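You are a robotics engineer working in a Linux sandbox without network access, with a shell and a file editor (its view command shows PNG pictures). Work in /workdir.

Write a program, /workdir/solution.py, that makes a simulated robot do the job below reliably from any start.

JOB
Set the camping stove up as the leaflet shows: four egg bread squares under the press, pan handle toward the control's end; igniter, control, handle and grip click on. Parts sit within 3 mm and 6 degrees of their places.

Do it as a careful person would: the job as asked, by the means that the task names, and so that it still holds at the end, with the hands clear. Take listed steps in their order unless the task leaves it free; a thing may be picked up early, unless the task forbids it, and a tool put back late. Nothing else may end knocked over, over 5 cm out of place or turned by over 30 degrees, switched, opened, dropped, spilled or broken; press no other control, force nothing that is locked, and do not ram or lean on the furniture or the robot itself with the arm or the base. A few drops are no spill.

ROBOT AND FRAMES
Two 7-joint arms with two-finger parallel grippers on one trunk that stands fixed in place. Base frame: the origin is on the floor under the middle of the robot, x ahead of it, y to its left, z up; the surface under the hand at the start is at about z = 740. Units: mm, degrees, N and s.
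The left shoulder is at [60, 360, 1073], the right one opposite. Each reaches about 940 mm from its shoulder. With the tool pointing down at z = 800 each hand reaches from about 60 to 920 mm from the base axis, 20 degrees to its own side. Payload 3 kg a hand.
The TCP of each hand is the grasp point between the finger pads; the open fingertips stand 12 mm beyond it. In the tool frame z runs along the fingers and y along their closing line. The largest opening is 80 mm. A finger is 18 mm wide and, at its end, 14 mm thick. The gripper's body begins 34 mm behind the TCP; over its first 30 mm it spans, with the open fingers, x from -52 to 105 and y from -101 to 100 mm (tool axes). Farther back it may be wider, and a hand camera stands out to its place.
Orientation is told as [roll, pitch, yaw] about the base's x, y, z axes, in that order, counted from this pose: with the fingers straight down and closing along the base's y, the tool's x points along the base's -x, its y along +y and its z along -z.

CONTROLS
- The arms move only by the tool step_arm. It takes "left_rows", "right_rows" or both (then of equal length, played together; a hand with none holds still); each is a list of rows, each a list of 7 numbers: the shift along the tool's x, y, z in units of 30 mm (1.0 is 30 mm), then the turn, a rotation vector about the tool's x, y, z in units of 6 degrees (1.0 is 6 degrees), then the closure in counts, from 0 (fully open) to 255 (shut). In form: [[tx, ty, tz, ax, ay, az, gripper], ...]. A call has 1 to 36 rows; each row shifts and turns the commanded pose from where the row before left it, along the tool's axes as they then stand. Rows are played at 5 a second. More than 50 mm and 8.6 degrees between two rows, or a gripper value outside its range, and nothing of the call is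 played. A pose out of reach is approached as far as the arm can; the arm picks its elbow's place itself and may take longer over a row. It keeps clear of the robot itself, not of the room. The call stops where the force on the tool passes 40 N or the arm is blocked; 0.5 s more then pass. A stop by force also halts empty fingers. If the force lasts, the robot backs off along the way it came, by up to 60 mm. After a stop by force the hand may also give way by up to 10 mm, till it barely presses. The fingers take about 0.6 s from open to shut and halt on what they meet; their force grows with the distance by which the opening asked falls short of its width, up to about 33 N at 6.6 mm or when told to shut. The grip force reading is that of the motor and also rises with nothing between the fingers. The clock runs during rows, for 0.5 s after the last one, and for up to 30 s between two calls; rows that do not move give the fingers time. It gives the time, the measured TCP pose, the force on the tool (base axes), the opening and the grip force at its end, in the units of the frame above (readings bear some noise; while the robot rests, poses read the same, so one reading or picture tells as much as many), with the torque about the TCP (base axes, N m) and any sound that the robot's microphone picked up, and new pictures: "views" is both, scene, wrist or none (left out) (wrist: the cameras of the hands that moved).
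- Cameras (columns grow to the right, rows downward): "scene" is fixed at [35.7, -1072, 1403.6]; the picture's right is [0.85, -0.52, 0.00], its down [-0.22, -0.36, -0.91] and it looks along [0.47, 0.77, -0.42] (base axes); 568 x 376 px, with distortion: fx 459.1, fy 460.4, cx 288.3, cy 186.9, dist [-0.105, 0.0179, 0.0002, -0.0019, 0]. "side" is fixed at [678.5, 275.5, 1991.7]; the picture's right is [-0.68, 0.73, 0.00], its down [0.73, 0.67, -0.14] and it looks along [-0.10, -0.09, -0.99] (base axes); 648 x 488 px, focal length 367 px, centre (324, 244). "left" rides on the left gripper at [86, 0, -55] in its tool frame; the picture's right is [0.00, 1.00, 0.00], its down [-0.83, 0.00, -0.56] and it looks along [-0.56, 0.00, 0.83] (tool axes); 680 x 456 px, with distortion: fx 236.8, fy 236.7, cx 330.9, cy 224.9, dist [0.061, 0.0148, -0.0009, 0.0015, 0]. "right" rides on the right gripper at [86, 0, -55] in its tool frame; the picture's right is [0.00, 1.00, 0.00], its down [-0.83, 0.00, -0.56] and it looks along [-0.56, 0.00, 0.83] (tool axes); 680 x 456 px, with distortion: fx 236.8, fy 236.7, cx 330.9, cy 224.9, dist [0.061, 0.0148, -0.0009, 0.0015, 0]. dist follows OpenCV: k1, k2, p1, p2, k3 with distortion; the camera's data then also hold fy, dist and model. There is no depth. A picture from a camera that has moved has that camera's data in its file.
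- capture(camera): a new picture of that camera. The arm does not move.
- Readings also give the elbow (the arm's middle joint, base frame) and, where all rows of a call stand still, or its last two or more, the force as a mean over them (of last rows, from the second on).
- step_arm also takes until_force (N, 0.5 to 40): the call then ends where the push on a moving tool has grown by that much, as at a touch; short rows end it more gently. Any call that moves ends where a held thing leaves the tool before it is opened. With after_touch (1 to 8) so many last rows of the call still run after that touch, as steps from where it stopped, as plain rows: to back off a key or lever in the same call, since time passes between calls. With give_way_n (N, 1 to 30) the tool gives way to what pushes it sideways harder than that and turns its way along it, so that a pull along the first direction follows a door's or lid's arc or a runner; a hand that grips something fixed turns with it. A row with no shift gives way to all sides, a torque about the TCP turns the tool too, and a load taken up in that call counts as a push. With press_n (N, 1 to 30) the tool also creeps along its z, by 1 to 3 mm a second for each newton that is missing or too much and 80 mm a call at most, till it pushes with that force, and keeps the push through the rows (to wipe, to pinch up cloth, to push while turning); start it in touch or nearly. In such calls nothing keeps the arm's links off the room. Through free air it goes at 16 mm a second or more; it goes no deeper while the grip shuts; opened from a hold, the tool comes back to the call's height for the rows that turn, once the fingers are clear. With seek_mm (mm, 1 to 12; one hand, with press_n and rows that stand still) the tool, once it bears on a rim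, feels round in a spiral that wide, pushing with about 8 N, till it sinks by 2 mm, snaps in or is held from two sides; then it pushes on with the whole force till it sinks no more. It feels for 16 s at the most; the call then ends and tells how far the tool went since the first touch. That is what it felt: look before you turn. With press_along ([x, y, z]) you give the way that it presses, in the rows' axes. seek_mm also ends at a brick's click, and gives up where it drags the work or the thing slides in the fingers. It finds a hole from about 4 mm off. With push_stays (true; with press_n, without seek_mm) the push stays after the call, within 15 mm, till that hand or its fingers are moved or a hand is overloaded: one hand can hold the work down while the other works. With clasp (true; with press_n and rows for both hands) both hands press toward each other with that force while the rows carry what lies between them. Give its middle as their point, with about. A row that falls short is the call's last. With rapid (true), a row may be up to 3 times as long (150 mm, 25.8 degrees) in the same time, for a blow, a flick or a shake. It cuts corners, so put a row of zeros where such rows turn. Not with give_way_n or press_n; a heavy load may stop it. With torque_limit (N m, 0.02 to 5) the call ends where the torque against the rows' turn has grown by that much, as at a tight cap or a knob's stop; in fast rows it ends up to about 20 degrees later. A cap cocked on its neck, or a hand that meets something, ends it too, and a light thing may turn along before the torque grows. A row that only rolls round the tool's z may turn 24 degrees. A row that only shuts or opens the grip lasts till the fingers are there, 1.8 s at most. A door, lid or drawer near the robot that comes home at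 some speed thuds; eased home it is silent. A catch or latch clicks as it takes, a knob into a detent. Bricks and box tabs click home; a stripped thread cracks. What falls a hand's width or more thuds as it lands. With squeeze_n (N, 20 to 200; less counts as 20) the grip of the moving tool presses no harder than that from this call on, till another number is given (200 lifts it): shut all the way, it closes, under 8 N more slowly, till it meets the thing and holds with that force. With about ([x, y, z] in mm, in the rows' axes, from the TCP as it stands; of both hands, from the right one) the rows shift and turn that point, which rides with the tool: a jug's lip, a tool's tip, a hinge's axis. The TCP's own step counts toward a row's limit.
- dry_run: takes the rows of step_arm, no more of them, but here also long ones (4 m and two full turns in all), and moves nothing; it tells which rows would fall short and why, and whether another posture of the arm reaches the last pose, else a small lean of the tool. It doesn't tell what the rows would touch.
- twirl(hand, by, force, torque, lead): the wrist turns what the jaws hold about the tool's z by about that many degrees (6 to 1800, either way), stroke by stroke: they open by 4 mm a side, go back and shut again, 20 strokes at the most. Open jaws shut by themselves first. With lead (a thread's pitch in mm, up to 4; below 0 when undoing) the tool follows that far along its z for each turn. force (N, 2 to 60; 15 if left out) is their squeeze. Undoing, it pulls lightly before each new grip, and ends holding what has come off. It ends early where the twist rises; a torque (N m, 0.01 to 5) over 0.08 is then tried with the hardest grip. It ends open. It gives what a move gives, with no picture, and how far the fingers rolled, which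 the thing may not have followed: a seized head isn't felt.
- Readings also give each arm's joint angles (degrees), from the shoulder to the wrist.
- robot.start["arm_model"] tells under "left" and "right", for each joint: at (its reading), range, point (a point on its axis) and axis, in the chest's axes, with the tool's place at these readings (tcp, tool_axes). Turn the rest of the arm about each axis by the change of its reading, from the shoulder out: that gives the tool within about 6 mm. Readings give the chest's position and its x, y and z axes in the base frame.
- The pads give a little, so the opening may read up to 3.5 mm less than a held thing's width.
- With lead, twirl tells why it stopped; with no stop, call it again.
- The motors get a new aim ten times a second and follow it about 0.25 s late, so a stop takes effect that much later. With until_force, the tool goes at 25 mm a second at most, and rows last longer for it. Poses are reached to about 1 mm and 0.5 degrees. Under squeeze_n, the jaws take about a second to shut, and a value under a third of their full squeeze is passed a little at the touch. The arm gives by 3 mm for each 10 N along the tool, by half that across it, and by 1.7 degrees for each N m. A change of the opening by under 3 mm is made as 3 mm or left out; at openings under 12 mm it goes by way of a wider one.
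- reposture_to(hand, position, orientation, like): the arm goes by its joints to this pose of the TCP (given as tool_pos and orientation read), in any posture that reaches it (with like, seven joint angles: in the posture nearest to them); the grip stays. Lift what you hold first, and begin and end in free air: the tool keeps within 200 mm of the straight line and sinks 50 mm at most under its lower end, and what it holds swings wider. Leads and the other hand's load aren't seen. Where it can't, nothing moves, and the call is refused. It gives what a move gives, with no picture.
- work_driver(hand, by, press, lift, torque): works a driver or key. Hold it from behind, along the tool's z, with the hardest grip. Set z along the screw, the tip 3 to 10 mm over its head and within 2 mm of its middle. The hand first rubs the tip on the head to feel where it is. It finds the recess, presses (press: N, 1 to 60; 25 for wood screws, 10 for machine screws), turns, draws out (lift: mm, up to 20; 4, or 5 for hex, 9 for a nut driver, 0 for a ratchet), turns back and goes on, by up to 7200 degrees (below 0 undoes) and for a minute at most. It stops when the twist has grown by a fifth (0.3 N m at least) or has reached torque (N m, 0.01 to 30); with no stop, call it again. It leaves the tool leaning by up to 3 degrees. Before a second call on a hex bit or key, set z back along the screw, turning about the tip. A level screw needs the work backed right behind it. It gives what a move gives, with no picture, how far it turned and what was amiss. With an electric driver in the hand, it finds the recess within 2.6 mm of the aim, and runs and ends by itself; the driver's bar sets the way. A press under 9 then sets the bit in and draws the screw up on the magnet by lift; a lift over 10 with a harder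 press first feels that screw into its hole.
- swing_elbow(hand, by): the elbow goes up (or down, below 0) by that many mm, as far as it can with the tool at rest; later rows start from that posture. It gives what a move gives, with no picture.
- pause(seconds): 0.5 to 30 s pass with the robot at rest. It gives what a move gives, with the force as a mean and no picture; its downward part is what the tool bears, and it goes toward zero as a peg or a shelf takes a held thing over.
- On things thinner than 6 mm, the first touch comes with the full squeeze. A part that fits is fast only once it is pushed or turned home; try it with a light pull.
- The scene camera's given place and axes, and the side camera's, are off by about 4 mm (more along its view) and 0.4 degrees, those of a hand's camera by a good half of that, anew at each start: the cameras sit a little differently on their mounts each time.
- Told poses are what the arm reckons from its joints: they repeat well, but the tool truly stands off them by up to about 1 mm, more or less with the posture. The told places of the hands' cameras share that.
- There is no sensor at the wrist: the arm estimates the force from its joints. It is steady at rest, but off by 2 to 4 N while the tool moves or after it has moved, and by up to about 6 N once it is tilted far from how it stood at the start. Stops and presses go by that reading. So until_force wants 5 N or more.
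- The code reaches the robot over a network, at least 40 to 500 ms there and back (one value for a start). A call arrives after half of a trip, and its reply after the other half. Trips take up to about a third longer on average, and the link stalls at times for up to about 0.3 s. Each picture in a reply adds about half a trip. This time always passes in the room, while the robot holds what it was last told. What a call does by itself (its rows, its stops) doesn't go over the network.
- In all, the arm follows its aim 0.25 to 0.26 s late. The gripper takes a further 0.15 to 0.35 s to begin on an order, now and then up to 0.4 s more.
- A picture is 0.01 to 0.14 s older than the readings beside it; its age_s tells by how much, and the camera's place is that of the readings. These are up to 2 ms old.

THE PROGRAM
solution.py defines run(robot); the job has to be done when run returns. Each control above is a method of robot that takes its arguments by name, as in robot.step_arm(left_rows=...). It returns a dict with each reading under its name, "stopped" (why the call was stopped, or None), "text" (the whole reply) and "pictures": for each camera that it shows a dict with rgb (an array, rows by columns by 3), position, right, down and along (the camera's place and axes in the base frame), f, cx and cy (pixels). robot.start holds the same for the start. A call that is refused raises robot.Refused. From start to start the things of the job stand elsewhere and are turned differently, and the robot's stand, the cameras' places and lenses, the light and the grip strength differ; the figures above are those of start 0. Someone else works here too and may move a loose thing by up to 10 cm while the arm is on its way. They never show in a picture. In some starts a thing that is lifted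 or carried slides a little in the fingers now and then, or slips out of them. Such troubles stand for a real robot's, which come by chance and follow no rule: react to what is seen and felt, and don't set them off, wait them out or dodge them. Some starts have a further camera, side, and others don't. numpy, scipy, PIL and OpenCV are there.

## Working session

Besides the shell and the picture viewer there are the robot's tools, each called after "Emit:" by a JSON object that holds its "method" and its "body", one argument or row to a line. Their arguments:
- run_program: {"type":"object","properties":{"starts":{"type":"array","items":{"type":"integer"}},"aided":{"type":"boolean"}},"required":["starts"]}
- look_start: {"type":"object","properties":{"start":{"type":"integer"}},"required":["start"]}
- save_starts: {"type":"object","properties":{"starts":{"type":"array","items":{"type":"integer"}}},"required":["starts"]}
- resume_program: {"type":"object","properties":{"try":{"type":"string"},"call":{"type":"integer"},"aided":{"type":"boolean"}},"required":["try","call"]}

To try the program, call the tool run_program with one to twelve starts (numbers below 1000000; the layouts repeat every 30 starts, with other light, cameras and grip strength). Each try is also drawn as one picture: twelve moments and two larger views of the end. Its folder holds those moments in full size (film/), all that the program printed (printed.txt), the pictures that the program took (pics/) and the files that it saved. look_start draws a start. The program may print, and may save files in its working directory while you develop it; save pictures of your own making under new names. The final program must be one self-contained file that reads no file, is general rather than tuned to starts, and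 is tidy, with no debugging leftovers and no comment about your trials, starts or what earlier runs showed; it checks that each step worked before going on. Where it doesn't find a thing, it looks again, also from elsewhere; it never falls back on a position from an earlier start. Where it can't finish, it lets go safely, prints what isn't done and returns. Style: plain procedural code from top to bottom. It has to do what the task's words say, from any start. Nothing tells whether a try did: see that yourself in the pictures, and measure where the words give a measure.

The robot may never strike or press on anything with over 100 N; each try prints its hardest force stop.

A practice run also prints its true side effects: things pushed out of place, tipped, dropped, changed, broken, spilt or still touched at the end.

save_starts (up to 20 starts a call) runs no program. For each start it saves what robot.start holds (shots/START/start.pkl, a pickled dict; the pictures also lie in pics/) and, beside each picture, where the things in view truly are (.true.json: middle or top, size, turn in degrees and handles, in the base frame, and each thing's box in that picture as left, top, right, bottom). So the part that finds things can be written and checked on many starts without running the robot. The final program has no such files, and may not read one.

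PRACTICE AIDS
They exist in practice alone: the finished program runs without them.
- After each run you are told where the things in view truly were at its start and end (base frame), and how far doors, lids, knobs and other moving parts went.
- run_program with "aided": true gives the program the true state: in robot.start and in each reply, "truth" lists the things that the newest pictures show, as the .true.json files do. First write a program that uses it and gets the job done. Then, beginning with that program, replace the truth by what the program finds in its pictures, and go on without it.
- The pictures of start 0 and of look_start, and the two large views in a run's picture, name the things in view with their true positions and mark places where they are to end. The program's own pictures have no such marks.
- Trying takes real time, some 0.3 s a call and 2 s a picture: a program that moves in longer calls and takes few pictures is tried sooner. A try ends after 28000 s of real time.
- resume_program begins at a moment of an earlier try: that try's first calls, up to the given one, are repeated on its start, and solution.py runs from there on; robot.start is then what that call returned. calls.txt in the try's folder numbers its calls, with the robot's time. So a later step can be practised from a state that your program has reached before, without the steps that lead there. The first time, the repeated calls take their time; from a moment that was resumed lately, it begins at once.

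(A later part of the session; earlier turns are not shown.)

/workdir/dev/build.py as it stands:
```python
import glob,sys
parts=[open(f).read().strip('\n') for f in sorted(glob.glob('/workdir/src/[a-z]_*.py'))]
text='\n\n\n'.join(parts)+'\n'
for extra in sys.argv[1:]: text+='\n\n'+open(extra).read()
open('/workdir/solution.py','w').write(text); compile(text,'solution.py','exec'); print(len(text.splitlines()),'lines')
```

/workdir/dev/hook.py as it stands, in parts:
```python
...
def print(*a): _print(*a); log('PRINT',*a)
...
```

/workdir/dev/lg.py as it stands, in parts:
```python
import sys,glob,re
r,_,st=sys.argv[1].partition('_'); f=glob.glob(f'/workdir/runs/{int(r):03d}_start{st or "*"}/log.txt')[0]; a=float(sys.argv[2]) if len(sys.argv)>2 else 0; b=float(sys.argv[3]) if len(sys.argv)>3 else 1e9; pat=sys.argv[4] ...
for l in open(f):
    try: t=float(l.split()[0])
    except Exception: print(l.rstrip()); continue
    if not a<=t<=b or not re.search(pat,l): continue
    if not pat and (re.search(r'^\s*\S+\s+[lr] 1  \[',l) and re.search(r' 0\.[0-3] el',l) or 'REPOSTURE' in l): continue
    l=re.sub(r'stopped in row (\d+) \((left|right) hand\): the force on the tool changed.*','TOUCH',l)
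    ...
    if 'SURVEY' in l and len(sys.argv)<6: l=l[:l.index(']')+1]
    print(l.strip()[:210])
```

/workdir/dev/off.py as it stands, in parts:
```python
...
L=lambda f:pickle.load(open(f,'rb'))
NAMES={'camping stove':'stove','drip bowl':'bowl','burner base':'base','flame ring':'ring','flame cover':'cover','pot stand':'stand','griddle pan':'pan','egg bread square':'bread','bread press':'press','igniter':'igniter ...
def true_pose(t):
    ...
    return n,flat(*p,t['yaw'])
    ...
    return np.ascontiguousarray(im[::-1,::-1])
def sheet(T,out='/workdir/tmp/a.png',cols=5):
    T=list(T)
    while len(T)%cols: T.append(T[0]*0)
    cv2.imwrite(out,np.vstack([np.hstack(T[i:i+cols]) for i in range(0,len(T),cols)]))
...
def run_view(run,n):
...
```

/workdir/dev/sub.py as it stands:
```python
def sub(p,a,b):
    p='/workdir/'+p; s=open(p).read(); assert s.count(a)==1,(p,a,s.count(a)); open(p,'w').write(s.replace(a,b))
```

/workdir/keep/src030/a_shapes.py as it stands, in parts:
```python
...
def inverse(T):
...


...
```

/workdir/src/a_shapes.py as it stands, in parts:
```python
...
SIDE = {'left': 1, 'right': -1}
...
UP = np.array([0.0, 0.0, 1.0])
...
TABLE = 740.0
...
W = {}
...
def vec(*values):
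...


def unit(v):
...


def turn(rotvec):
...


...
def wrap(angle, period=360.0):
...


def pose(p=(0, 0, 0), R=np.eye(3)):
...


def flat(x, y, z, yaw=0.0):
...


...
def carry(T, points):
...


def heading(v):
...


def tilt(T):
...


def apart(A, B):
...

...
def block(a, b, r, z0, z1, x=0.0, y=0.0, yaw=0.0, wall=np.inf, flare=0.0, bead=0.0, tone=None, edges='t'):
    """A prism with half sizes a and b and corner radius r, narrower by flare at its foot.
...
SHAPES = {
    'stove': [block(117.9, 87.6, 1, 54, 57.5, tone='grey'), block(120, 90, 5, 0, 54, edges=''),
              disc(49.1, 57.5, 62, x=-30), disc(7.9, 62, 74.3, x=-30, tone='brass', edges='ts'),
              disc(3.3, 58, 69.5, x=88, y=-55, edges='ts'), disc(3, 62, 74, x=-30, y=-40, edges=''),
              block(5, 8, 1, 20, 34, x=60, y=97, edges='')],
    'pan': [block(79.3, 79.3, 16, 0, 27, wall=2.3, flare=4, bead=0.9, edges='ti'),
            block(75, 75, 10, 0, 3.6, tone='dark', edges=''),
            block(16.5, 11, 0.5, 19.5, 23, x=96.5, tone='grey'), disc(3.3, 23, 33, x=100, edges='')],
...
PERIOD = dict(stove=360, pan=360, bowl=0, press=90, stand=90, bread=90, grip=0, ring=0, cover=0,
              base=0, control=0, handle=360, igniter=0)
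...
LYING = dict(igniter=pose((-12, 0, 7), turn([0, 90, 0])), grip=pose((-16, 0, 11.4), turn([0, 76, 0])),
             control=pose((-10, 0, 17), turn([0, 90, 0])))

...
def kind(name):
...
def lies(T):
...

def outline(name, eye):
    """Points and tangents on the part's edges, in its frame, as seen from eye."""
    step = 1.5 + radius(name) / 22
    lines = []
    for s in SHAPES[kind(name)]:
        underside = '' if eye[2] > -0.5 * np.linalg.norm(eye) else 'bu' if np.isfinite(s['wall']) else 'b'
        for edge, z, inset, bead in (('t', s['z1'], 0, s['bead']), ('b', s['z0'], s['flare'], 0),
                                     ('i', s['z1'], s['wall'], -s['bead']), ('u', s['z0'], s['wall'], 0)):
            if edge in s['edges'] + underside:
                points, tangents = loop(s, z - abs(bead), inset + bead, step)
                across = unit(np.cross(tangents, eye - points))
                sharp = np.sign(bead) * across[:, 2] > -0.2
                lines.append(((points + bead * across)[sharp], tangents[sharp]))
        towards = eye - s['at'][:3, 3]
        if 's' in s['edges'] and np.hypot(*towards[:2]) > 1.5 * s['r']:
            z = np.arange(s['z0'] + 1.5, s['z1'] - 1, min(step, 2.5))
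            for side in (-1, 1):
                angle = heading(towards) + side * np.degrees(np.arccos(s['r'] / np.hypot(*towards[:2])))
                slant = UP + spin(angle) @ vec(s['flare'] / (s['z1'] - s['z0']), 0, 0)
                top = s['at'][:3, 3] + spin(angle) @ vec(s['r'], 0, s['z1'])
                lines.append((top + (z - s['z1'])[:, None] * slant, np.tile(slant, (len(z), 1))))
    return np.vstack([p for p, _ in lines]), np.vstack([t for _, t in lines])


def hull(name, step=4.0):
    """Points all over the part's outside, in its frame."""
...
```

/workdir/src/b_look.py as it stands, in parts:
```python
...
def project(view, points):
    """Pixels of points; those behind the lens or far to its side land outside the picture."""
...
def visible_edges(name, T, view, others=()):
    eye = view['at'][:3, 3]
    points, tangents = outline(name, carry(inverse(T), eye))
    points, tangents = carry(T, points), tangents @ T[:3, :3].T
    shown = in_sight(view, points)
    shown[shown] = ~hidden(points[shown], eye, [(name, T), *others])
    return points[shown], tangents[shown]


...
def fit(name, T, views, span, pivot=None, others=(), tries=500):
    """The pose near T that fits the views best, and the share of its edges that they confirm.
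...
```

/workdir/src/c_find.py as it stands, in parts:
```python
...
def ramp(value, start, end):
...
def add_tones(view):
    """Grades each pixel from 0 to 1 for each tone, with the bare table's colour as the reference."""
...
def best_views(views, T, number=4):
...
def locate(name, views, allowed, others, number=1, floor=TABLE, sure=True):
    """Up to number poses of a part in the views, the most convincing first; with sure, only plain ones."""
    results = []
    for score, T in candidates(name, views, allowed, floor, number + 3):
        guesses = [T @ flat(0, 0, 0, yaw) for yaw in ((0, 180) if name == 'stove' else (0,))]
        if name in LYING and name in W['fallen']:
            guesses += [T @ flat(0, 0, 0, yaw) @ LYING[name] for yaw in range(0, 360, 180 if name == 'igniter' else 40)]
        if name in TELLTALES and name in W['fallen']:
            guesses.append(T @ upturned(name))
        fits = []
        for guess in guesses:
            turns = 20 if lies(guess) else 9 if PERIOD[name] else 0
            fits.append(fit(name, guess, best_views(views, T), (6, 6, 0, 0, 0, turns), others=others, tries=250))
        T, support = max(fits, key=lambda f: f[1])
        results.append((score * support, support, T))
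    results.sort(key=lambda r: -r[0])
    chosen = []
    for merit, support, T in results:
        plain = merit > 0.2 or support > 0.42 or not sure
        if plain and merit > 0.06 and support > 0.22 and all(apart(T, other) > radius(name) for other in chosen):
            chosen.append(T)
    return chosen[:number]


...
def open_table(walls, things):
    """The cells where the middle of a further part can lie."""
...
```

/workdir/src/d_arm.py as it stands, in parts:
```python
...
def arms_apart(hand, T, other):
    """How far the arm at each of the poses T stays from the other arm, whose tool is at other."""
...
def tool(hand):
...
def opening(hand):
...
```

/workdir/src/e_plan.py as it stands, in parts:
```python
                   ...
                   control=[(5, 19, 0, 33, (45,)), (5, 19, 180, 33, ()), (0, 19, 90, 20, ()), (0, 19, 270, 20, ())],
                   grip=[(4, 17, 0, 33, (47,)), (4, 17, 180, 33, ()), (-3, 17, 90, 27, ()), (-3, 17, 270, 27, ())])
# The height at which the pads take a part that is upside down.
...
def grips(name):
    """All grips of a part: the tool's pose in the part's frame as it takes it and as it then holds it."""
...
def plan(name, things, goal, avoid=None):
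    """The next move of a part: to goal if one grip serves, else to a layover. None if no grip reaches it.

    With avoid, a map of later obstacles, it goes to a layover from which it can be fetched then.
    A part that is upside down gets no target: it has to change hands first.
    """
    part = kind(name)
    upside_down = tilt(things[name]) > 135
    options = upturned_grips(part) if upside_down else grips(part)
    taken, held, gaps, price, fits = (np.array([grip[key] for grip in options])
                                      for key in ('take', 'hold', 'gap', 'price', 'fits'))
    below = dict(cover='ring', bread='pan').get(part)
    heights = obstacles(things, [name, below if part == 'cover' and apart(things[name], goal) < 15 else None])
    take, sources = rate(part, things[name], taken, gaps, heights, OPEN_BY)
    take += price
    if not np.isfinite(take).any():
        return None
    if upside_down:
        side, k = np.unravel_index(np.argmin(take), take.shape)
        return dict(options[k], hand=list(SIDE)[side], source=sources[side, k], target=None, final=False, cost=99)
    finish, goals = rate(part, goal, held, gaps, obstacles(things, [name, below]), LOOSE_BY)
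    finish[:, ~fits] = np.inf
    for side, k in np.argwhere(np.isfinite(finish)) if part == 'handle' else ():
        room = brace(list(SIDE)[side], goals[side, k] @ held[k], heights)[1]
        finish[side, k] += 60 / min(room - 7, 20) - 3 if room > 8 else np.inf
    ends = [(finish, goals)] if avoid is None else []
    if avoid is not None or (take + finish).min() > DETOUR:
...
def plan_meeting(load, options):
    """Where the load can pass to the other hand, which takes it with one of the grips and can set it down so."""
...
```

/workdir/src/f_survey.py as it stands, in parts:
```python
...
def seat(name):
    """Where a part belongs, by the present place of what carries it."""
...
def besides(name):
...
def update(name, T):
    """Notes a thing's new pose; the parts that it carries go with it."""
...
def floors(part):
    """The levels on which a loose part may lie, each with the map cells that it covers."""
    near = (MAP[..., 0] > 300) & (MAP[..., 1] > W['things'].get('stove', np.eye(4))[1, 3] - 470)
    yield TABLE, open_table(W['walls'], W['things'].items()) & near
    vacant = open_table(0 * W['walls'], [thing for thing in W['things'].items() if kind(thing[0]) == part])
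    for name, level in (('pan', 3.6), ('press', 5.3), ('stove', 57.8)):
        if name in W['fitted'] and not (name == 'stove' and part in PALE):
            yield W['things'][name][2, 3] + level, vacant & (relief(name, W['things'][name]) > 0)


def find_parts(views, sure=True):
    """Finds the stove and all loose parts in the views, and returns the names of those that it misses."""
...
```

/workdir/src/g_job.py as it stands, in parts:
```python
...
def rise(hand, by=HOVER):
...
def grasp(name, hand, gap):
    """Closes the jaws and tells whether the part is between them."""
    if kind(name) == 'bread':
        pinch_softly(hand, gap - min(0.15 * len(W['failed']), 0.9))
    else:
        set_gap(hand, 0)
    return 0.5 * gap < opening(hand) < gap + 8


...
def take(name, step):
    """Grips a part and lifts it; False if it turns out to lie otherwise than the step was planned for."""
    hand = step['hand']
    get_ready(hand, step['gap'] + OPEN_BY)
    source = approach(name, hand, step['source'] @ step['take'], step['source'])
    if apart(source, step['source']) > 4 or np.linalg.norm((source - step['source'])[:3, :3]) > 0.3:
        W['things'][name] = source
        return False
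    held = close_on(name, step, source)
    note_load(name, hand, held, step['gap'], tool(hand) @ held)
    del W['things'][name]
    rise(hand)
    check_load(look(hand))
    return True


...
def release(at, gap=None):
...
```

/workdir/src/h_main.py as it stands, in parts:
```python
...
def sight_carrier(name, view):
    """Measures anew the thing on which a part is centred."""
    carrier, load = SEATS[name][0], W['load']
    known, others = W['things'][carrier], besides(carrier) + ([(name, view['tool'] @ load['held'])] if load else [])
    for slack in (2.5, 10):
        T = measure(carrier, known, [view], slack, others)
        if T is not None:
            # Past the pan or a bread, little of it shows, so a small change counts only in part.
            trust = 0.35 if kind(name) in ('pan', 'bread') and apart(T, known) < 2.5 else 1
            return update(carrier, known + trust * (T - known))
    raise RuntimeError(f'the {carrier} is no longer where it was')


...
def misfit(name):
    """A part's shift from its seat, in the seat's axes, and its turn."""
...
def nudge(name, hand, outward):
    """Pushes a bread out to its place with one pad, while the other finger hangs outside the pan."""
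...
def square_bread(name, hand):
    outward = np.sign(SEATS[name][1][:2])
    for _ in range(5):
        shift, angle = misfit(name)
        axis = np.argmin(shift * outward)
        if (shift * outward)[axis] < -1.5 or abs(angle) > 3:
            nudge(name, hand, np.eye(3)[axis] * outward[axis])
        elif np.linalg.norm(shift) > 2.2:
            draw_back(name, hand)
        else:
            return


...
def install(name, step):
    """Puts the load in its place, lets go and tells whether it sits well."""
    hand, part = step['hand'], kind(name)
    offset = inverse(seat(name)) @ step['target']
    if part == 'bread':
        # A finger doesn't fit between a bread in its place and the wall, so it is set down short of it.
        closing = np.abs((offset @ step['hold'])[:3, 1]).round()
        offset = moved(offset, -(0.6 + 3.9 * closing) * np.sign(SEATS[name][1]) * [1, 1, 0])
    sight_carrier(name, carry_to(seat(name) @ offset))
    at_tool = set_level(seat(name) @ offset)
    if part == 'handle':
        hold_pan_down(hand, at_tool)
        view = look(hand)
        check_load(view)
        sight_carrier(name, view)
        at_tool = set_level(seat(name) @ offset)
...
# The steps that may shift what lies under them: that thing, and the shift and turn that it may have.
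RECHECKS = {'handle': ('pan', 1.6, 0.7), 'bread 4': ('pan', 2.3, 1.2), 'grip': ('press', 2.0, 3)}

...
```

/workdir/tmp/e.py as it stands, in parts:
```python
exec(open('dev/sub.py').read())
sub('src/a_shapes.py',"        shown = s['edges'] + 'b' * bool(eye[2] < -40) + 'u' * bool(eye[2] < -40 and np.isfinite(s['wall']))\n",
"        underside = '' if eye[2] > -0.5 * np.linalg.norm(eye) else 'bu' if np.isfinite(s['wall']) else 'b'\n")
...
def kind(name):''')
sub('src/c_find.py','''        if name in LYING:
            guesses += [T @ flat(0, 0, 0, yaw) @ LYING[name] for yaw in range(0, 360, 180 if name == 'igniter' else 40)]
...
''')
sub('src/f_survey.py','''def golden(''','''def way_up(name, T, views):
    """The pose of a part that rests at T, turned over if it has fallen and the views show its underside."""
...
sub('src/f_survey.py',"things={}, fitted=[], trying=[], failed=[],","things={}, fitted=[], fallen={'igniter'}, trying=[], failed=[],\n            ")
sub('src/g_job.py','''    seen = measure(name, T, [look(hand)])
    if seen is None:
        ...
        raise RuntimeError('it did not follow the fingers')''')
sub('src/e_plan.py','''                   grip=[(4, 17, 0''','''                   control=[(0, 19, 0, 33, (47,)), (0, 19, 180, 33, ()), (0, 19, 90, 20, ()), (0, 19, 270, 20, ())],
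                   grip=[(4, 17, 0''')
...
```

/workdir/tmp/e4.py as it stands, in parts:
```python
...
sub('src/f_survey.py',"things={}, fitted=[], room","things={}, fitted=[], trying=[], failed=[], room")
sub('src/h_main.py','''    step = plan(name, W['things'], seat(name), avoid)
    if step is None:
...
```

```bash
cd /workdir && cat >> tmp/acc.py <<'E'
for k in('pan','bread','press'):
    r=[x for x in R if x[1]==k]; print(k,'mean meas',np.mean([x[2] for x in r],0).round(2),'true/stove',np.mean([x[3] for x in r],0).round(2),'true/pan',np.mean([x[4] for x in r],0).round(2))
E
python3 tmp/acc.py 035 036 037 039 040 041 | tail -3; cat > tmp/acc2.py <<'E'
exec(open('/workdir/dev/off.py').read())
import re
R=[]
for d in sorted(sum((glob.glob(f'runs/{p}_*') for p in sys.argv[1:]),[])):
    log=open(d+'/log.txt').read()
    if 'MISFIT press' not in log: continue
    for m in re.finditer(r'fit (pan|stove|press|bread \d) v \[(\d+)\] s=(\S+) .*\| err \[ *(\S+) +(\S+) *\] z (\S+)',log):
        raw=L(f'{d}/v{int(m[2]):03d}.pkl'); th=raw['things']; n=kind(m[1])
        if 'stove' not in th or 'pan' not in th or apart(th['pan'],th['stove'])>40 or (raw['load'] and raw['load']['name']==m[1]) or (m[1] in th and th[m[1]][2,3]<800 and n!='stove'): continue
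        e=vec(float(m[4]),float(m[5]),0); S=th['stove'][:3,:3]; look_dir=unit((raw['at'][:3,2])*[1,1,0]); camdir=unit((raw['at'][:3,3]-raw['tool'][:3,3])*[1,1,0]); side=np.cross(UP,camdir)
        top=np.linalg.norm(raw['at'][:2,3]-th['pan'][:2,3])<8 and raw['at'][2,3]-th['pan'][2,3]>215
        nb=sum(kind(k)=='bread' and T[2,3]>840 for k,T in th.items())
        R.append((n,'top' if top else 'hover','empty' if nb==0 else 'breads',np.r_[(e@S)[:2],e@camdir,e@side,e[:2]],raw['hand'],d))
for key in sorted({r[:3] for r in R}):
    a=np.array([r[3] for r in R if r[:3]==key]); print(f'{str(key):32}',len(a),'stove xy, cam, side, room xy: mean',a.mean(0).round(2),'sd',a.std(0).round(2))
for h in SIDE:
    for n in('pan','bread','stove'):
        a=np.array([r[3] for r in R if r[0]==n and r[4]==h]); print(h,n,len(a),a.mean(0).round(2),a.std(0).round(2))
E
python3 tmp/acc2.py 035 036 037 039 040 041
```

```text
pan mean meas [0.04 0.15] true/stove [0.07 0.29] true/pan [ 0. -0.]
bread mean meas [-0.12 -0.02] true/stove [-0.68  0.03] true/pan [-0.75 -0.26]
press mean meas [0.22 0.45] true/stove [-0.15  0.13] true/pan [-0.22 -0.15]
('bread', 'hover', 'breads')     131 stove xy, cam, side, room xy: mean [ 0.09 -0.03  0.05  0.03 -0.   -0.05] sd [0.52 0.53 0.61 0.44 0.52 0.54]
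('pan', 'hover', 'breads')       195 stove xy, cam, side, room xy: mean [-0.55 -0.28  0.71 -0.21 -0.16  0.57] sd [0.8  0.78 0.76 0.71 0.8  0.8 ]
('pan', 'hover', 'empty')        48 stove xy, cam, side, room xy: mean [ 0.19 -0.11  0.52 -0.25 -0.12 -0.07] sd [0.65 0.76 0.69 0.5  0.79 0.65]
('pan', 'top', 'breads')         38 stove xy, cam, side, room xy: mean [-0.74 -0.58 -0.09  0.23 -0.51  0.76] sd [0.62 0.79 1.04 0.86 0.83 0.61]
('pan', 'top', 'empty')          37 stove xy, cam, side, room xy: mean [-0.45 -0.13 -0.12  0.18 -0.09  0.56] sd [0.77 0.86 0.87 0.87 0.79 0.77]
('press', 'hover', 'breads')     16 stove xy, cam, side, room xy: mean [ 0.15 -0.14  0.19  0.09 -0.16 -0.13] sd [0.57 0.4  0.43 0.55 0.4  0.57]
('press', 'top', 'breads')       34 stove xy, cam, side, room xy: mean [-0.02  0.05  0.22  0.07  0.03 -0.01] sd [0.53 0.48 0.5  0.46 0.46 0.55]
('stove', 'top', 'breads')       4 stove xy, cam, side, room xy: mean [-0.68  0.29 -0.39 -0.85  0.28  0.68] sd [0.62 0.72 0.66 0.4  0.75 0.61]
('stove', 'top', 'empty')        37 stove xy, cam, side, room xy: mean [-0.48  0.05 -0.04  0.06  0.1   0.46] sd [0.43 0.51 0.51 0.64 0.52 0.43]
left pan 183 [-0.71 -0.36  0.66 -0.12 -0.21  0.76] [0.72 0.79 0.87 0.75 0.8  0.71]
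left bread 83 [ 0.04 -0.03 -0.04  0.08  0.01  0.02] [0.47 0.51 0.57 0.39 0.49 0.49]
left stove 24 [-0.61  0.09 -0.16 -0.29  0.15  0.6 ] [0.47 0.57 0.55 0.72 0.58 0.46]
right pan 135 [-0.1  -0.15  0.26 -0.11 -0.15  0.14] [0.79 0.8  0.81 0.75 0.82 0.77]
right bread 48 [ 0.18 -0.03  0.2  -0.05 -0.03 -0.19] [0.59 0.56 0.63 0.5  0.56 0.59]
right stove 17 [-0.35  0.05  0.05  0.34  0.06  0.31] [0.37 0.49 0.49 0.37 0.5  0.38]
```

```bash
cd /workdir && cat > tmp/pan0.py <<'E'
exec(open('/workdir/dev/off.py').read())
import re
D=[]
for d in sorted(sum((glob.glob(f'runs/{p}_*') for p in ('034','035','036','037','039','040','041')),[])):
    log=open(d+'/log.txt').read()
    for n in sorted({int(m[1]) for m in re.finditer(r'fit pan v \[(\d+)\]',log)}):
        raw=L(f'{d}/v{n:03d}.pkl'); th=raw['things']
        if 'stove' not in th or 'pan' not in th or apart(th['pan'],th['stove'])>40 or not raw['truth']: continue
        tr=raw['truth']['things'] if isinstance(raw['truth'],dict) else raw['truth']
        tt={true_pose(t)[0]:true_pose(t)[1] for t in tr if t['name'] in NAMES}
        if 'pan' not in tt: continue
        top=np.linalg.norm(raw['at'][:2,3]-th['pan'][:2,3])<8 and raw['at'][2,3]-th['pan'][2,3]>215
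        D.append((d[5:].replace('start',''),n,top,tt['pan'],tt.get('stove')))
pickle.dump(D,open('tmp/pans.pkl','wb')); print(len(D),sum(x[2] for x in D))
S=[]
tops=[x for x in D if x[2]]
for x in tops[::len(tops)//6][:6]:
    v=run_view(x[0],x[1]); c=project(v,carry(x[3],27*UP[None]))[0].astype(int); im=v['rgb'][max(c[1]-125,0):c[1]+125,c[0]-125:c[0]+125]
    S.append(cv2.resize((255*(im/255)**0.6).astype(np.uint8),(420,420),interpolation=cv2.INTER_CUBIC))
cv2.imwrite('tmp/a.png',np.vstack([np.hstack(S[:3]),np.hstack(S[3:])])[...,::-1])
E
python3 tmp/pan0.py
```

```text
415 103
```

View /workdir/tmp/a.png

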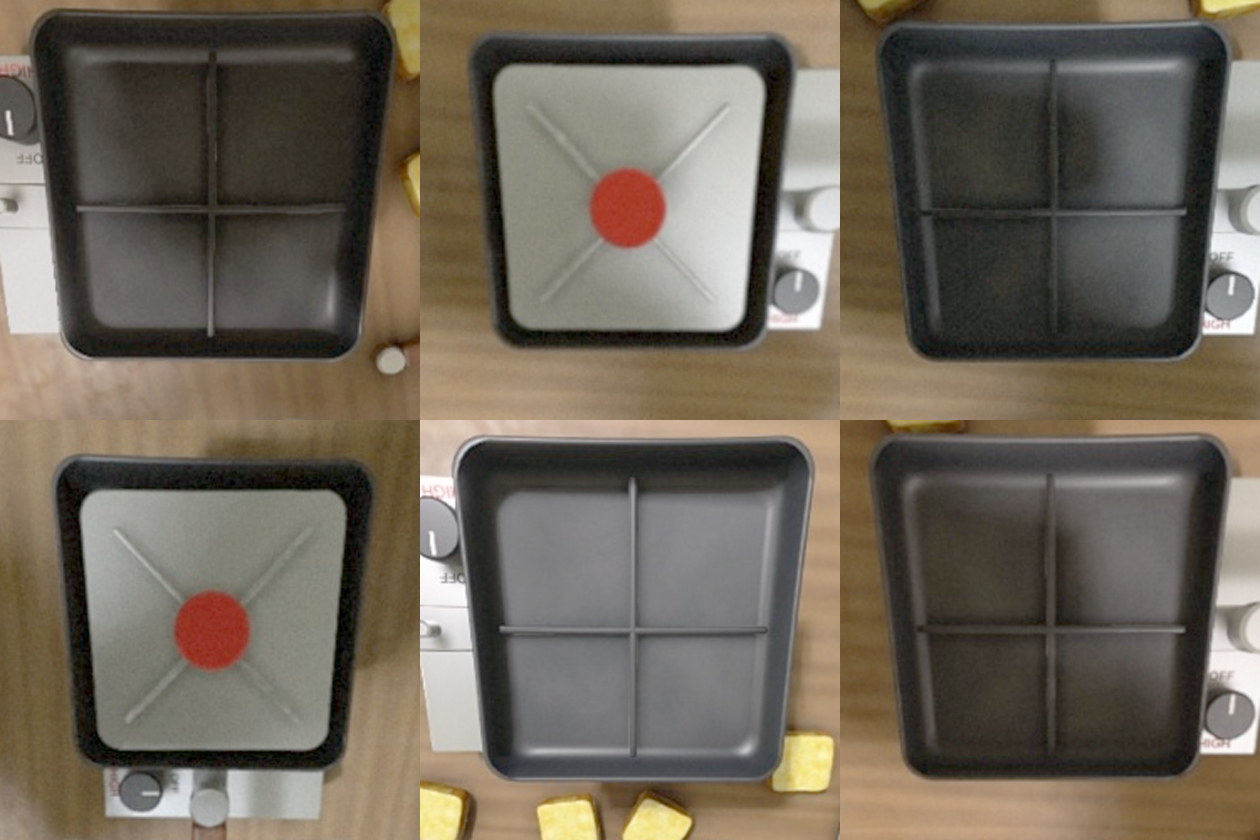

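```bash
cd /workdir && cat > tmp/pan1.py <<'E'
exec(open('/workdir/dev/off.py').read())
D=L('tmp/pans.pkl'); D=[x for k,x in enumerate(D) if x[2] or k%3==0]
V=[run_view(x[0],x[1]) for x in D]
for v in V: v.pop('tones',None)
base=list(SHAPES['pan'])
def ev(label,shape=None):
    if shape: SHAPES['pan']=shape
    E=[]
    for x,v in zip(D,V):
        th=dict(v['things']); T0=th.pop('pan'); oth=list(th.items())+([(v['load']['name'],v['tool']@v['load']['held'])] if v['load'] else [])
        T,s=fit('pan',T0,[v],(2.5,2.5,0,0,0,1.5),others=oth,tries=100)
        e=(T-x[3])[:3,3]; cam=unit((v['at'][:3,3]-v['tool'][:3,3])*[1,1,0]); E.append(np.r_[(e@x[3][:3,:3])[:2],e@cam,wrap(heading(T[:3,0])-heading(x[3][:3,0])),s])
    E=np.array(E); top=np.array([x[2] for x in D])
    print(f'{label:22}',*[f"{n} mean {a.mean(0).round(2)} rms {np.sqrt((a[:,:4]**2).mean(0)).round(2)}" for n,a in(('top',E[top]),('hov',E[~top]))],flush=True)
    return E
rim=lambda a=79.3,**k:[block(a,a,k.pop('r',16),0,k.pop('z',27),**(dict(wall=2.3,flare=4,bead=0.9,edges='ti')|k))]
ribs=[block(68,1.2,0.5,3.6,7,yaw=a) for a in(0,90)]
if __name__=='__main__':
    ev('base'); ev('t only',rim(edges='t')+base[1:]); ev('t 79.8',rim(79.8,edges='t')+base[1:]); ev('i only',rim(edges='i')+base[1:]); ev('ribs too',base+ribs); ev('tab only',rim(edges='')+base[1:])
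E
timeout 560 python3 tmp/pan1.py
```

```text
base                   top mean [-0.41 -0.32 -0.16 -0.08  0.67] rms [0.84 0.99 1.01 0.33] hov mean [-0.37 -0.21  0.62 -0.17  0.66] rms [0.94 0.85 1.   0.4 ]
t only                 top mean [-0.41 -0.32 -0.16 -0.08  0.67] rms [0.84 0.99 1.01 0.33] hov mean [-0.35 -0.16  0.49 -0.2   0.65] rms [0.98 0.78 0.99 0.42]
t 79.8                 top mean [-0.19 -0.2   0.08 -0.09  0.63] rms [0.57 0.73 0.73 0.32] hov mean [-0.24 -0.22  0.63 -0.14  0.61] rms [0.96 0.8  1.09 0.4 ]
i only                 top mean [-0.44 -0.28  0.05 -0.08  0.14] rms [1.06 0.88 0.9  0.36] hov mean [-0.24 -0.31  0.57 -0.13  0.35] rms [0.79 1.04 0.97 0.37]
ribs too               top mean [-0.37 -0.25 -0.13 -0.08  0.62] rms [0.88 0.99 1.01 0.38] hov mean [-0.11 -0.26  0.58 -0.14  0.59] rms [0.9  0.9  1.08 0.43]
tab only               top mean [-0.44 -0.28  0.05 -0.08  0.14] rms [1.06 0.88 0.9  0.36] hov mean [-0.33 -0.26  0.3  -0.13  0.  ] rms [0.79 0.88 0.81 0.37]
```

```bash
cd /workdir && cat > tmp/pan2.py <<'E'
__name__='x'; exec(open('/workdir/tmp/pan1.py').read())
for a,z,bead,r in ((80.0,27,0.9,16),(80.3,27,0.9,16),(80.6,27,0.9,16),(80,26.5,0.9,16),(80,27,0.1,16),(80,26,0.1,16),(80.2,27,1.2,16),(80,27,0.9,14),(80,27,0.9,18)):
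    ev(f'{a} z{z} b{bead} r{r}',rim(a,z=z,bead=bead,r=r,edges='t')+base[1:])
E
timeout 570 python3 tmp/pan2.py
```

```text
80.0 z27 b0.9 r16      top mean [-0.16 -0.15  0.07 -0.07  0.61] rms [0.54 0.62 0.64 0.31] hov mean [-0.23 -0.24  0.67 -0.14  0.59] rms [1.01 0.85 1.15 0.41]
80.3 z27 b0.9 r16      top mean [-0.19 -0.11 -0.02 -0.06  0.58] rms [0.6  0.61 0.62 0.33] hov mean [-0.31 -0.28  0.72 -0.14  0.55] rms [1.1  0.96 1.19 0.41]
80.6 z27 b0.9 r16      top mean [-0.24 -0.11 -0.18 -0.04  0.53] rms [0.77 0.66 0.67 0.34] hov mean [-0.4  -0.35  0.8  -0.15  0.51] rms [1.32 1.08 1.28 0.45]
80 z26.5 b0.9 r16      top mean [-0.19 -0.2   0.08 -0.09  0.63] rms [0.57 0.73 0.73 0.32] hov mean [-0.19 -0.14  0.44 -0.15  0.63] rms [0.89 0.72 0.98 0.39]
80 z27 b0.1 r16        top mean [-0.16 -0.11 -0.03 -0.05  0.59] rms [0.56 0.58 0.6  0.33] hov mean [-0.34 -0.33  0.83 -0.12  0.54] rms [1.18 1.01 1.22 0.45]
80 z26 b0.1 r16        top mean [-0.16 -0.13  0.05 -0.07  0.62] rms [0.56 0.63 0.65 0.33] hov mean [-0.19 -0.09  0.34 -0.14  0.63] rms [0.92 0.67 0.94 0.41]
80.2 z27 b1.2 r16      top mean [-0.16 -0.14  0.04 -0.07  0.6 ] rms [0.54 0.62 0.63 0.31] hov mean [-0.26 -0.25  0.67 -0.15  0.58] rms [1.03 0.87 1.14 0.41]
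80 z27 b0.9 r14        top mean [-0.18 -0.17  0.03 -0.08  0.59] rms [0.55 0.62 0.63 0.31] hov mean [-0.26 -0.22  0.57 -0.13  0.57] rms [1.06 0.84 1.15 0.39]
80 z27 b0.9 r18        top mean [-0.2  -0.1   0.09 -0.06  0.6 ] rms [0.56 0.65 0.67 0.31] hov mean [-0.21 -0.2   0.6  -0.1   0.59] rms [1.04 0.81 1.14 0.37]
```

```bash
cd /workdir && cat > tmp/pan2.py <<'E'
__name__='x'; exec(open('/workdir/tmp/pan1.py').read())
top=np.array([x[2] for x in D])
for a,z,bead,ed in ((80.0,26,0.1,'t'),(80.0,26,0,'t'),(80.2,25.5,0.1,'t'),(80.1,26.3,0.4,'t'),(80.1,26.3,0.4,'ti')):
    E=ev(f'{a} z{z} b{bead} {ed}',rim(a,z=z,bead=bead,wall=3,edges=ed)+base[1:]); print('   hov tails',np.sort(np.hypot(*E[~top,:2].T))[-5:].round(1),'top',np.sort(np.hypot(*E[top,:2].T))[-4:].round(1))
E
timeout 570 python3 tmp/pan2.py; python3 dev/lg.py 041_19 460 492 | cut -c1-140
```

```text
80.0 z26 b0.1 t        top mean [-0.16 -0.13  0.05 -0.07  0.62] rms [0.56 0.63 0.65 0.33] hov mean [-0.19 -0.09  0.34 -0.14  0.63] rms [0.92 0.67 0.94 0.41]
   hov tails [2.2 2.2 2.7 3.2 3.4] top [1.5 1.5 1.7 1.7]
80.0 z26 b0 t          top mean [-0.16 -0.13  0.04 -0.07  0.62] rms [0.55 0.62 0.64 0.33] hov mean [-0.27 -0.06  0.18 -0.11  0.62] rms [1.05 0.78 1.15 0.39]
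   hov tails [2.9 3.  3.2 3.2 3.3] top [1.4 1.5 1.6 1.7]
80.2 z25.5 b0.1 t      top mean [-0.16 -0.14  0.05 -0.07  0.62] rms [0.55 0.63 0.65 0.33] hov mean [-0.25 -0.05  0.16 -0.18  0.64] rms [0.9  0.71 0.91 0.43]
   hov tails [2.1 2.2 2.3 2.9 3.5] top [1.4 1.5 1.7 1.7]
80.1 z26.3 b0.4 t      top mean [-0.15 -0.14  0.04 -0.06  0.61] rms [0.55 0.61 0.63 0.33] hov mean [-0.26 -0.14  0.43 -0.13  0.61] rms [0.96 0.71 0.99 0.42]
   hov tails [2.2 2.2 3.3 3.3 3.4] top [1.4 1.5 1.6 1.6]
80.1 z26.3 b0.4 ti     top mean [-0.15 -0.14  0.04 -0.06  0.61] rms [0.55 0.61 0.63 0.33] hov mean [-0.26 -0.18  0.51 -0.12  0.63] rms [0.9  0.76 0.98 0.38]
   hov tails [2.2 2.9 3.1 3.3 3.3] top [1.4 1.5 1.6 1.6]
464.9 load base prior | err [0.2 0.2] z 0.9 yaw 0.0 0 gap 51.8
464.9 fit base v [46] s=0.50 d [-0.1 0 0.3] 0 | err [0.2 0.2] z 1.2 yaw 0.0 0
464.9 fit base v [46] s=0.50 d [0 0 0.4] [0 -0.2 0] | err [0.2 0.3] z 1.3 yaw 0.0 0
464.9 fit stove v [46] s=0.69 d [0.6 0.5 0] [0 0 0.1] | err [0.8 0.9] z 0.0 yaw -0.2 0
468.4 r 9 {: 6} [611.5 96.6 828.9] F [-2.4 0.2 1.2] gap 51.8 42.1 el4 TOUCH
486.2 r 3 {press_n: 12 seek_mm: 5} [609.5 92.4 817.0] F [-2.9 -1.0 9.3] gap 51.8 42.0 el3
490.2 fit stove v [47] s=0.72 d [-1.3 -3.5 0] [0 0 0.2] | err [0.5 0.4] z 0.0 yaw 0.0 0
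490.2 fit base v [47] s=0.45 d [-1.6 -4.3 0] 0 | err [0.8 0.2] z 0.0 yaw 0.0 0
490.2 MISFIT base 0.8 -0.2 0.0
490.2 PLAN ring right final c7.4 take [864. -268.8 755.9 14.5 -3.9 -105.] put [610.5 92.5 835.9 10 11.1 -42.]
```

```bash
cd /workdir && python3 - <<'E'
exec(open('dev/sub.py').read())
sub('src/a_shapes.py',"""    'pan': [block(79.3, 79.3, 16, 0, 27, wall=2.3, flare=4, bead=0.9, edges='ti'),
""","""    'pan': [block(79.3, 79.3, 16, 0, 27, wall=2.3, flare=4, bead=0.9, edges=''),
            block(80.15, 80.15, 16, 25, 25.7, wall=3, bead=0.1),
""")
sub('src/h_main.py',"""            # Past the pan or a bread, little of it shows, so a small change counts only in part.
            trust = 0.35 if kind(name) in ('pan', 'bread') and apart(T, known) < 2.5 else 1
            return update(carrier, known + trust * (T - known))
""","""            # Only a good view overrules the last one on a small change.
            doubt = DOUBT.get(kind(name), 0) if not overhead or carrier == 'stove' else 0
            trust = ramp(np.linalg.norm((T - known)[:2, :4:3] * [60, 1]), doubt, 2 * doubt + 1e-6)
            return update(carrier, known + trust * (T - known))
""")
E
grep -n "sight_carrier" src/*.py
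```

```text
src/h_main.py:3:def sight_carrier(name, view):
src/h_main.py:64:    sight_carrier(name, view)
src/h_main.py:159:    sight_carrier(name, carry_to(seat(name) @ offset))
src/h_main.py:165:        sight_carrier(name, view)
```

```bash
cd /workdir && python3 - <<'E'
exec(open('dev/sub.py').read())
sub('src/h_main.py',"""            # Only a good view overrules the last one on a small change.
            doubt = DOUBT.get(kind(name), 0) if not overhead or carrier == 'stove' else 0
            trust = ramp(np.linalg.norm((T - known)[:2, :4:3] * [60, 1]), doubt, 2 * doubt + 1e-6)
""","""            change = np.linalg.norm((T - known) * [40, 40, 0, 1])
            trust = ramp(change, *DOUBT[kind(name)]) if kind(name) in DOUBT else 1
""")
sub('src/h_main.py',"""def sight_carrier(name, view):""","""# Past these parts little shows of what carries them: the changes that count not at all, and in full.
DOUBT = dict(pan=(1, 2.5), bread=(2.3, 5), press=(1, 2.5))


def sight_carrier(name, view):""")
sub('src/h_main.py',"""        if (shift * outward)[axis] < -1.5 or abs(angle) > 3:
            nudge(name, hand, np.eye(3)[axis] * outward[axis])
        elif np.linalg.norm(shift) > 2.2:""","""        if (shift * outward)[axis] < -1 - 0.2 * attempt or abs(angle) > 3:
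            nudge(name, hand, np.eye(3)[axis] * outward[axis])
        elif np.linalg.norm(shift) > 1.8 + 0.15 * attempt:""")
sub('src/h_main.py',"""    for _ in range(5):
        shift, angle = misfit(name)""","""    for attempt in range(6):
        shift, angle = misfit(name)""")
sub('src/h_main.py',"-(0.6 + 3.9 * closing)","-(0.8 + 3.7 * closing)")
sub('src/h_main.py',"RECHECKS = {'handle': ('pan', 1.6, 0.7), 'bread 4': ('pan', 2.3, 1.2), 'grip': ('press', 2.0, 3)}","RECHECKS = {'handle': ('pan', 1.3, 0.7), 'bread 4': ('pan', 2.2, 1.2), 'grip': ('press', 1.7, 3)}")
E
python3 dev/build.py; grep -h -c "draw_back" /dev/null; for r in runs/03[5-9]* runs/04*; do grep -A400 "MISFIT bread" $r/log.txt | grep -B3 -A6 "press_n': 4" | grep "MISFIT\|press_n': 4" | cut -c1-60 | sed "s|^|${r:5} |"; done | head -20
```

```text
1946 lines
0
```

```bash
cd /workdir && python3 - <<'E'
exec(open('dev/sub.py').read())
sub('src/a_shapes.py',"control=pose((-10, 0, 17), turn([0, 90, 0])))","control=pose((-10, 0, 17), turn([0, 90, 0])), handle=pose((0, 7.5, 11.6), turn([90, 0, 0])))")
sub('src/c_find.py',"""            guesses += [T @ flat(0, 0, 0, yaw) @ LYING[name] for yaw in range(0, 360, 180 if name == 'igniter' else 40)]
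""","""            step = dict(igniter=180, handle=360).get(name, 40)
            guesses += [T @ flat(0, 0, 0, yaw) @ LYING[name] for yaw in range(0, 360, step)]
""")
sub('src/c_find.py',"""            turns = 20 if lies(guess) else 9 if PERIOD[name] else 0
            fits.append(fit(name, guess, best_views(views, T), (6, 6, 0, 0, 0, turns), others=others, tries=250))
""","""            turns = 9 if PERIOD[name] else 20 if lies(guess) else 0
            slack = 12 if name == 'handle' and lies(guess) else 6
            fits.append(fit(name, guess, best_views(views, T), (slack, slack, 0, 0, 0, turns), None, others, 42 * slack))
""")
sub('src/e_plan.py',"""                   grip=[(4, 17,""","""                   handle=[(x, 16, yaw, 13, ()) for x in (65, 95) for yaw in (0, 180)],
                   grip=[(4, 17,""")
sub('src/e_plan.py',"""    A part that is upside down gets no target: it has to change hands first.""","""    A part that one hand can't set upright gets no target: it has to change hands first.""")
sub('src/e_plan.py',"""    if upside_down:
        side""","""    if upside_down or (part == 'handle' and lies(things[name])):
        side""")
sub('src/g_job.py',"return 0.5 * gap < opening(hand) < gap + 8","return max(0.5 * gap, gap - 4.5) < opening(hand) < gap + 8")
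E
python3 dev/build.py; cat > tmp/f9.py <<'E'
exec(open('/workdir/dev/off.py').read())
W['fallen']={'igniter','handle'}
ws=sorted(glob.glob('runs/041_start18/w*.pkl'))
def tr(v):
    t=[t for t in (v['truth']['things'] if isinstance(v['truth'],dict) else v['truth']) if t['name']=='griddle handle']
    return t and (t[0]['centre'],t[0]['yaw'],t[0]['tilt'])
for f in ws:
    w=L(f); W.update(w); n=int(f[-7:-4]); V=[run_view('041_18',k) for k in range(n-6,n+1)]
    for v in V: add_tones(v)
    W['things']={k:T for k,T in w['things'].items() if k!='handle'}; W['fitted']=list(w['fitted']) if n>7 else []
    find_parts(V); T=W['things'].get('handle'); print(n,T is not None and (carry(T,vec(51.5,0,7.5)).round(),round(heading(T[:3,0])),round(tilt(T))),next((tr(v) for v in V if tr(v)),None))
    try: v=run_view('041_18',n+1)
    except Exception: continue
    if T is not None and n>7:
        A=T if lies(T) else T@LYING['handle']
        print('   close',[round(fit('handle',g,[v],(12,12,0,0,0,5),others=besides('handle'))[1],2) for g in (A,A@inverse(LYING['handle']))])
        r=plan('handle',W['things'],seat('handle')); print('   plan',r and (r['hand'],r['target'] is None,r['gap'],r['take'][:3,3].round()))
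        if r and r['target'] is None:
            th=W['things'].pop('handle'); t=time.time(); m=plan_meeting(dict(hand=r['hand'],name='handle',held=inverse(r['hold']),gap=13),grips('handle'))
            print('   meet',m and (round(m['merit'],1),m['hold'][:3,3].round(),m['place'][:3,2],(m['place']@m['offset'])[:3,2],m['target'][:3,3],arms_apart(r['hand'],m['place'][None],m['place']@m['offset'])),round(time.time()-t))
E
python3 tmp/f9.py
```

```text
1949 lines
7 (array([ 503., -124.,  748.]), -177, 0) ([503.0, -124.0, 748.0], -177.0, 0)
59 (array([618., 278., 748.]), -96, 0) ([614.0, 277.0, 752.0], -98.0, 90)
   close [0.41, 0.42]
   plan ('left', False, 22, array([ 1.,  0., 15.]))
69 (array([615., 278., 752.]), -98, 90) ([617.0, 276.0, 752.0], -98.0, 90)
   close [0.4, 0.44]
   plan ('left', True, 13, array([96.,  7.,  8.]))
   meet (np.float64(18.5), array([ 1.,  0., 15.]), array([ 0.  , -0.94, -0.34]), array([-0.17,  0.29, -0.94]), array([ 535.4 , -238.25,  740.  ]), array([7.73])) 2
80 (array([618., 277., 752.]), -98, 90) ([620.0, 276.0, 752.0], -98.0, 90)
   close [0.33, 0.41]
   plan ('left', True, 13, array([96.,  7.,  8.]))
   meet (np.float64(18.5), array([ 1.,  0., 15.]), array([ 0.  , -0.94, -0.34]), array([-0.17,  0.29, -0.94]), array([ 535.4 , -238.25,  740.  ]), array([7.73])) 2
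91 (array([617., 285., 752.]), -74, 90) ([605.0, 281.0, 752.0], -73.0, 90)
   close [0.44, 0.37]
   plan ('left', True, 13, array([96.,  7.,  8.]))
   meet (np.float64(18.5), array([ 1.,  0., 15.]), array([ 0.  , -0.94, -0.34]), array([-0.17,  0.29, -0.94]), array([ 535.4 , -238.25,  740.  ]), array([7.73])) 2
104 (array([623., 286., 752.]), -75, 90) ([611.0, 282.0, 752.0], -73.0, 90)
   close [0.62, 0.36]
   plan ('left', True, 13, array([96.,  7.,  8.]))
   meet (np.float64(18.5), array([ 1.,  0., 15.]), array([ 0.  , -0.94, -0.34]), array([-0.17,  0.29, -0.94]), array([ 535.4 , -238.25,  740.  ]), array([7.73])) 2
119 (array([ 578., -198.,  752.]), 4, 90) ([581.0, -209.0, 752.0], 4.0, 90)
   close [0.59, 0.33]
   plan ('right', True, 13, array([65.,  7.,  8.]))
   meet (np.float64(19.1), array([-1.,  0., 15.]), array([ 0.  ,  0.98, -0.17]), array([ 0.5 , -0.15, -0.85]), array([714., 335., 740.]), array([-3.36])) 2
```

```bash
cd /workdir && cat > tmp/f10.py <<'E'
exec(open('/workdir/dev/off.py').read())
W['fallen']={'igniter','handle'}; S=[]
for n in (60,70,81,92,105,120):
    v=run_view('041_18',n); t=[t for t in (v['truth']['things'] if isinstance(v['truth'],dict) else v['truth']) if t['name']=='griddle handle'][0]
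    T=flat(*t['centre'][:2],TABLE,t['yaw'])@flat(-51.5,0,0)@LYING['handle']
    c=project(v,carry(T,vec(45,0,7)[None]))[0].astype(int); x0,y0=max(c[0]-130,0),max(min(c[1]-110,456-220),0); im=cv2.resize(v['rgb'][y0:y0+220,x0:x0+260],None,fx=1.6,fy=1.6,interpolation=cv2.INTER_CUBIC)
    for p in project(v,visible_edges('handle',T,v)[0]): cv2.circle(im,tuple(((p-[x0,y0]+.5)*1.6).astype(int).tolist()),1,(0,255,255),-1)
    S.append(im)
cv2.imwrite('tmp/a.png',np.vstack([np.hstack(S[:3]),np.hstack(S[3:])])[...,::-1])
E
python3 tmp/f10.py
```

```text
(no output)
```

View /workdir/tmp/a.png

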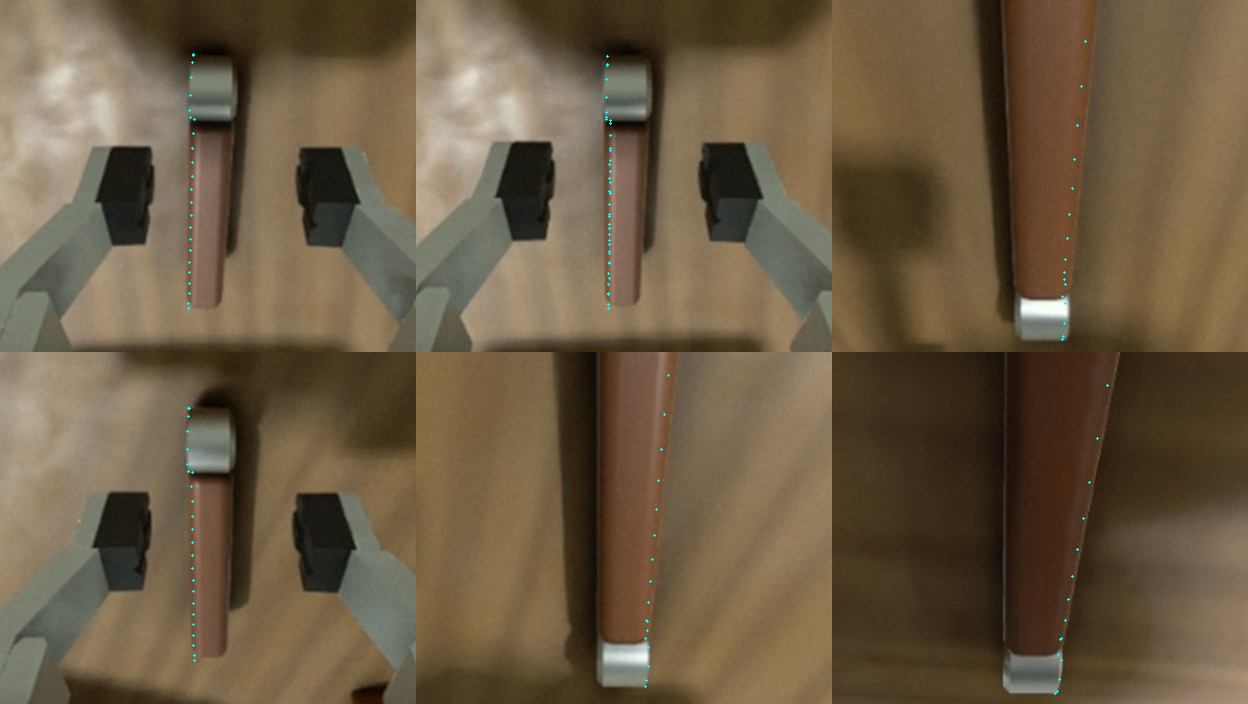

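```bash
cd /workdir && python3 - <<'E'
exec(open('dev/sub.py').read())
sub('src/a_shapes.py','''def outline(name, eye):
    """Points and tangents on the part's edges, in its frame, as seen from eye."""''','''def outline(name, eye, on_side):
    """Points and tangents on the part's edges, in its frame, as seen from eye."""''')
sub('src/a_shapes.py',"""        underside = '' if eye[2] > -0.5 * np.linalg.norm(eye) else 'bu' if np.isfinite(s['wall']) else 'b'
""","""        edges = s['edges']
        if eye[2] < -0.5 * np.linalg.norm(eye):
            edges += 'bu' if np.isfinite(s['wall']) else 'b'
        if on_side and name == 'handle':
            edges += 'bs' if s['r'] == s['a'] else 'b'
""")
sub('src/a_shapes.py',"if edge in s['edges'] + underside:","if edge in edges:")
sub('src/a_shapes.py',"if 's' in s['edges'] and","if 's' in edges and")
sub('src/b_look.py',"outline(name, carry(inverse(T), eye))","outline(name, carry(inverse(T), eye), lies(T))")
E
grep -n "outline(" src/*.py dev/*.py | grep -v "def "; python3 dev/build.py; sed -i 's/^        r=plan(.*$/        r=None/' tmp/f9.py; python3 tmp/f9.py
```

```text
src/b_look.py:89:    points, tangents = outline(name, carry(inverse(T), eye), lies(T))
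dev/off.py:86:                    SHAPES[name]=make(x[:nk]); P,Tn=outline(name,carry(inverse(T),eye)); P=carry(T,P); Tn=Tn@T[:3,:3].T
1953 lines
7 (array([ 503., -124.,  748.]), -177, 0) ([503.0, -124.0, 748.0], -177.0, 0)
59 (array([618., 278., 748.]), -96, 0) ([614.0, 277.0, 752.0], -98.0, 90)
   close [0.48, 0.42]
69 (array([616., 280., 748.]), -97, 0) ([617.0, 276.0, 752.0], -98.0, 90)
   close [0.45, 0.44]
80 (array([619., 280., 748.]), -97, 0) ([620.0, 276.0, 752.0], -98.0, 90)
   close [0.39, 0.41]
91 (array([604., 281., 752.]), -73, 90) ([605.0, 281.0, 752.0], -73.0, 90)
   close [0.41, 0.36]
104 (array([610., 282., 752.]), -73, 90) ([611.0, 282.0, 752.0], -73.0, 90)
   close [0.48, 0.36]
119 (array([ 580., -210.,  752.]), 4, 90) ([581.0, -209.0, 752.0], 4.0, 90)
   close [0.42, 0.38]
```

```bash
cd /workdir && python3 - <<'E'
exec(open('dev/sub.py').read())
sub('src/g_job.py',"return max(0.5 * gap, gap - 4.5) < opening(hand) < gap + 8","return 0.5 * gap < opening(hand) < gap + 8")
sub('src/e_plan.py',"handle=[(x, 16, yaw, 13, ())","handle=[(x, 16, yaw, 16.5, ())")
sub('src/g_job.py',"""    del W['things'][name]
    rise(hand)
""","""    if name == 'handle' and (opening(hand) < 19) != lies(source):
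        # Only the jaws tell for sure whether it lies on its side.
        body = carry(tool(hand) @ held, hull(name))
        upright = flat(*carry(tool(hand) @ held, 7.5 * UP)[:2], body[:, 2].min(), heading(source[:3, 0]))
        release(upright if lies(source) else upright @ LYING[name])
        return False
    del W['things'][name]
    rise(hand)
""")
sub('src/f_survey.py',"""    yield TABLE, open_table(W['walls'], W['things'].items()) & near
""","""    yield TABLE, open_table(W['walls'], besides('handle') if 'handle' in W['fitted'] else W['things'].items()) & near
""")
E
python3 dev/build.py; cat > tmp/f11.py <<'E'
exec(open('/workdir/dev/off.py').read())
for n in (94,107,120):
    w=L(f'runs/041_start19/w{n:03d}.pkl'); W.update(w); V=[run_view('041_19',k) for k in range(n-(6 if n==94 else 12),n+1)]
    for v in V: add_tones(v)
    W['things']={k:T for k,T in w['things'].items() if k in w['fitted']}
    print(n,find_parts(V[:7]),[(k,T[:3,3].round()) for k,T in W['things'].items() if k not in w['fitted']])
E
python3 tmp/f11.py
```

```text
1959 lines
94 [] [('press', array([764., 307., 740.])), ('bread 4', array([ 626., -121.,  740.])), ('grip', array([ 669., -235.,  740.]))]
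107 [] [('press', array([764., 307., 740.])), ('bread 4', array([ 625., -121.,  740.])), ('grip', array([ 668., -235.,  740.]))]
120 [] [('press', array([764., 307., 740.])), ('bread 4', array([ 625., -121.,  740.])), ('grip', array([ 668., -235.,  740.]))]
```

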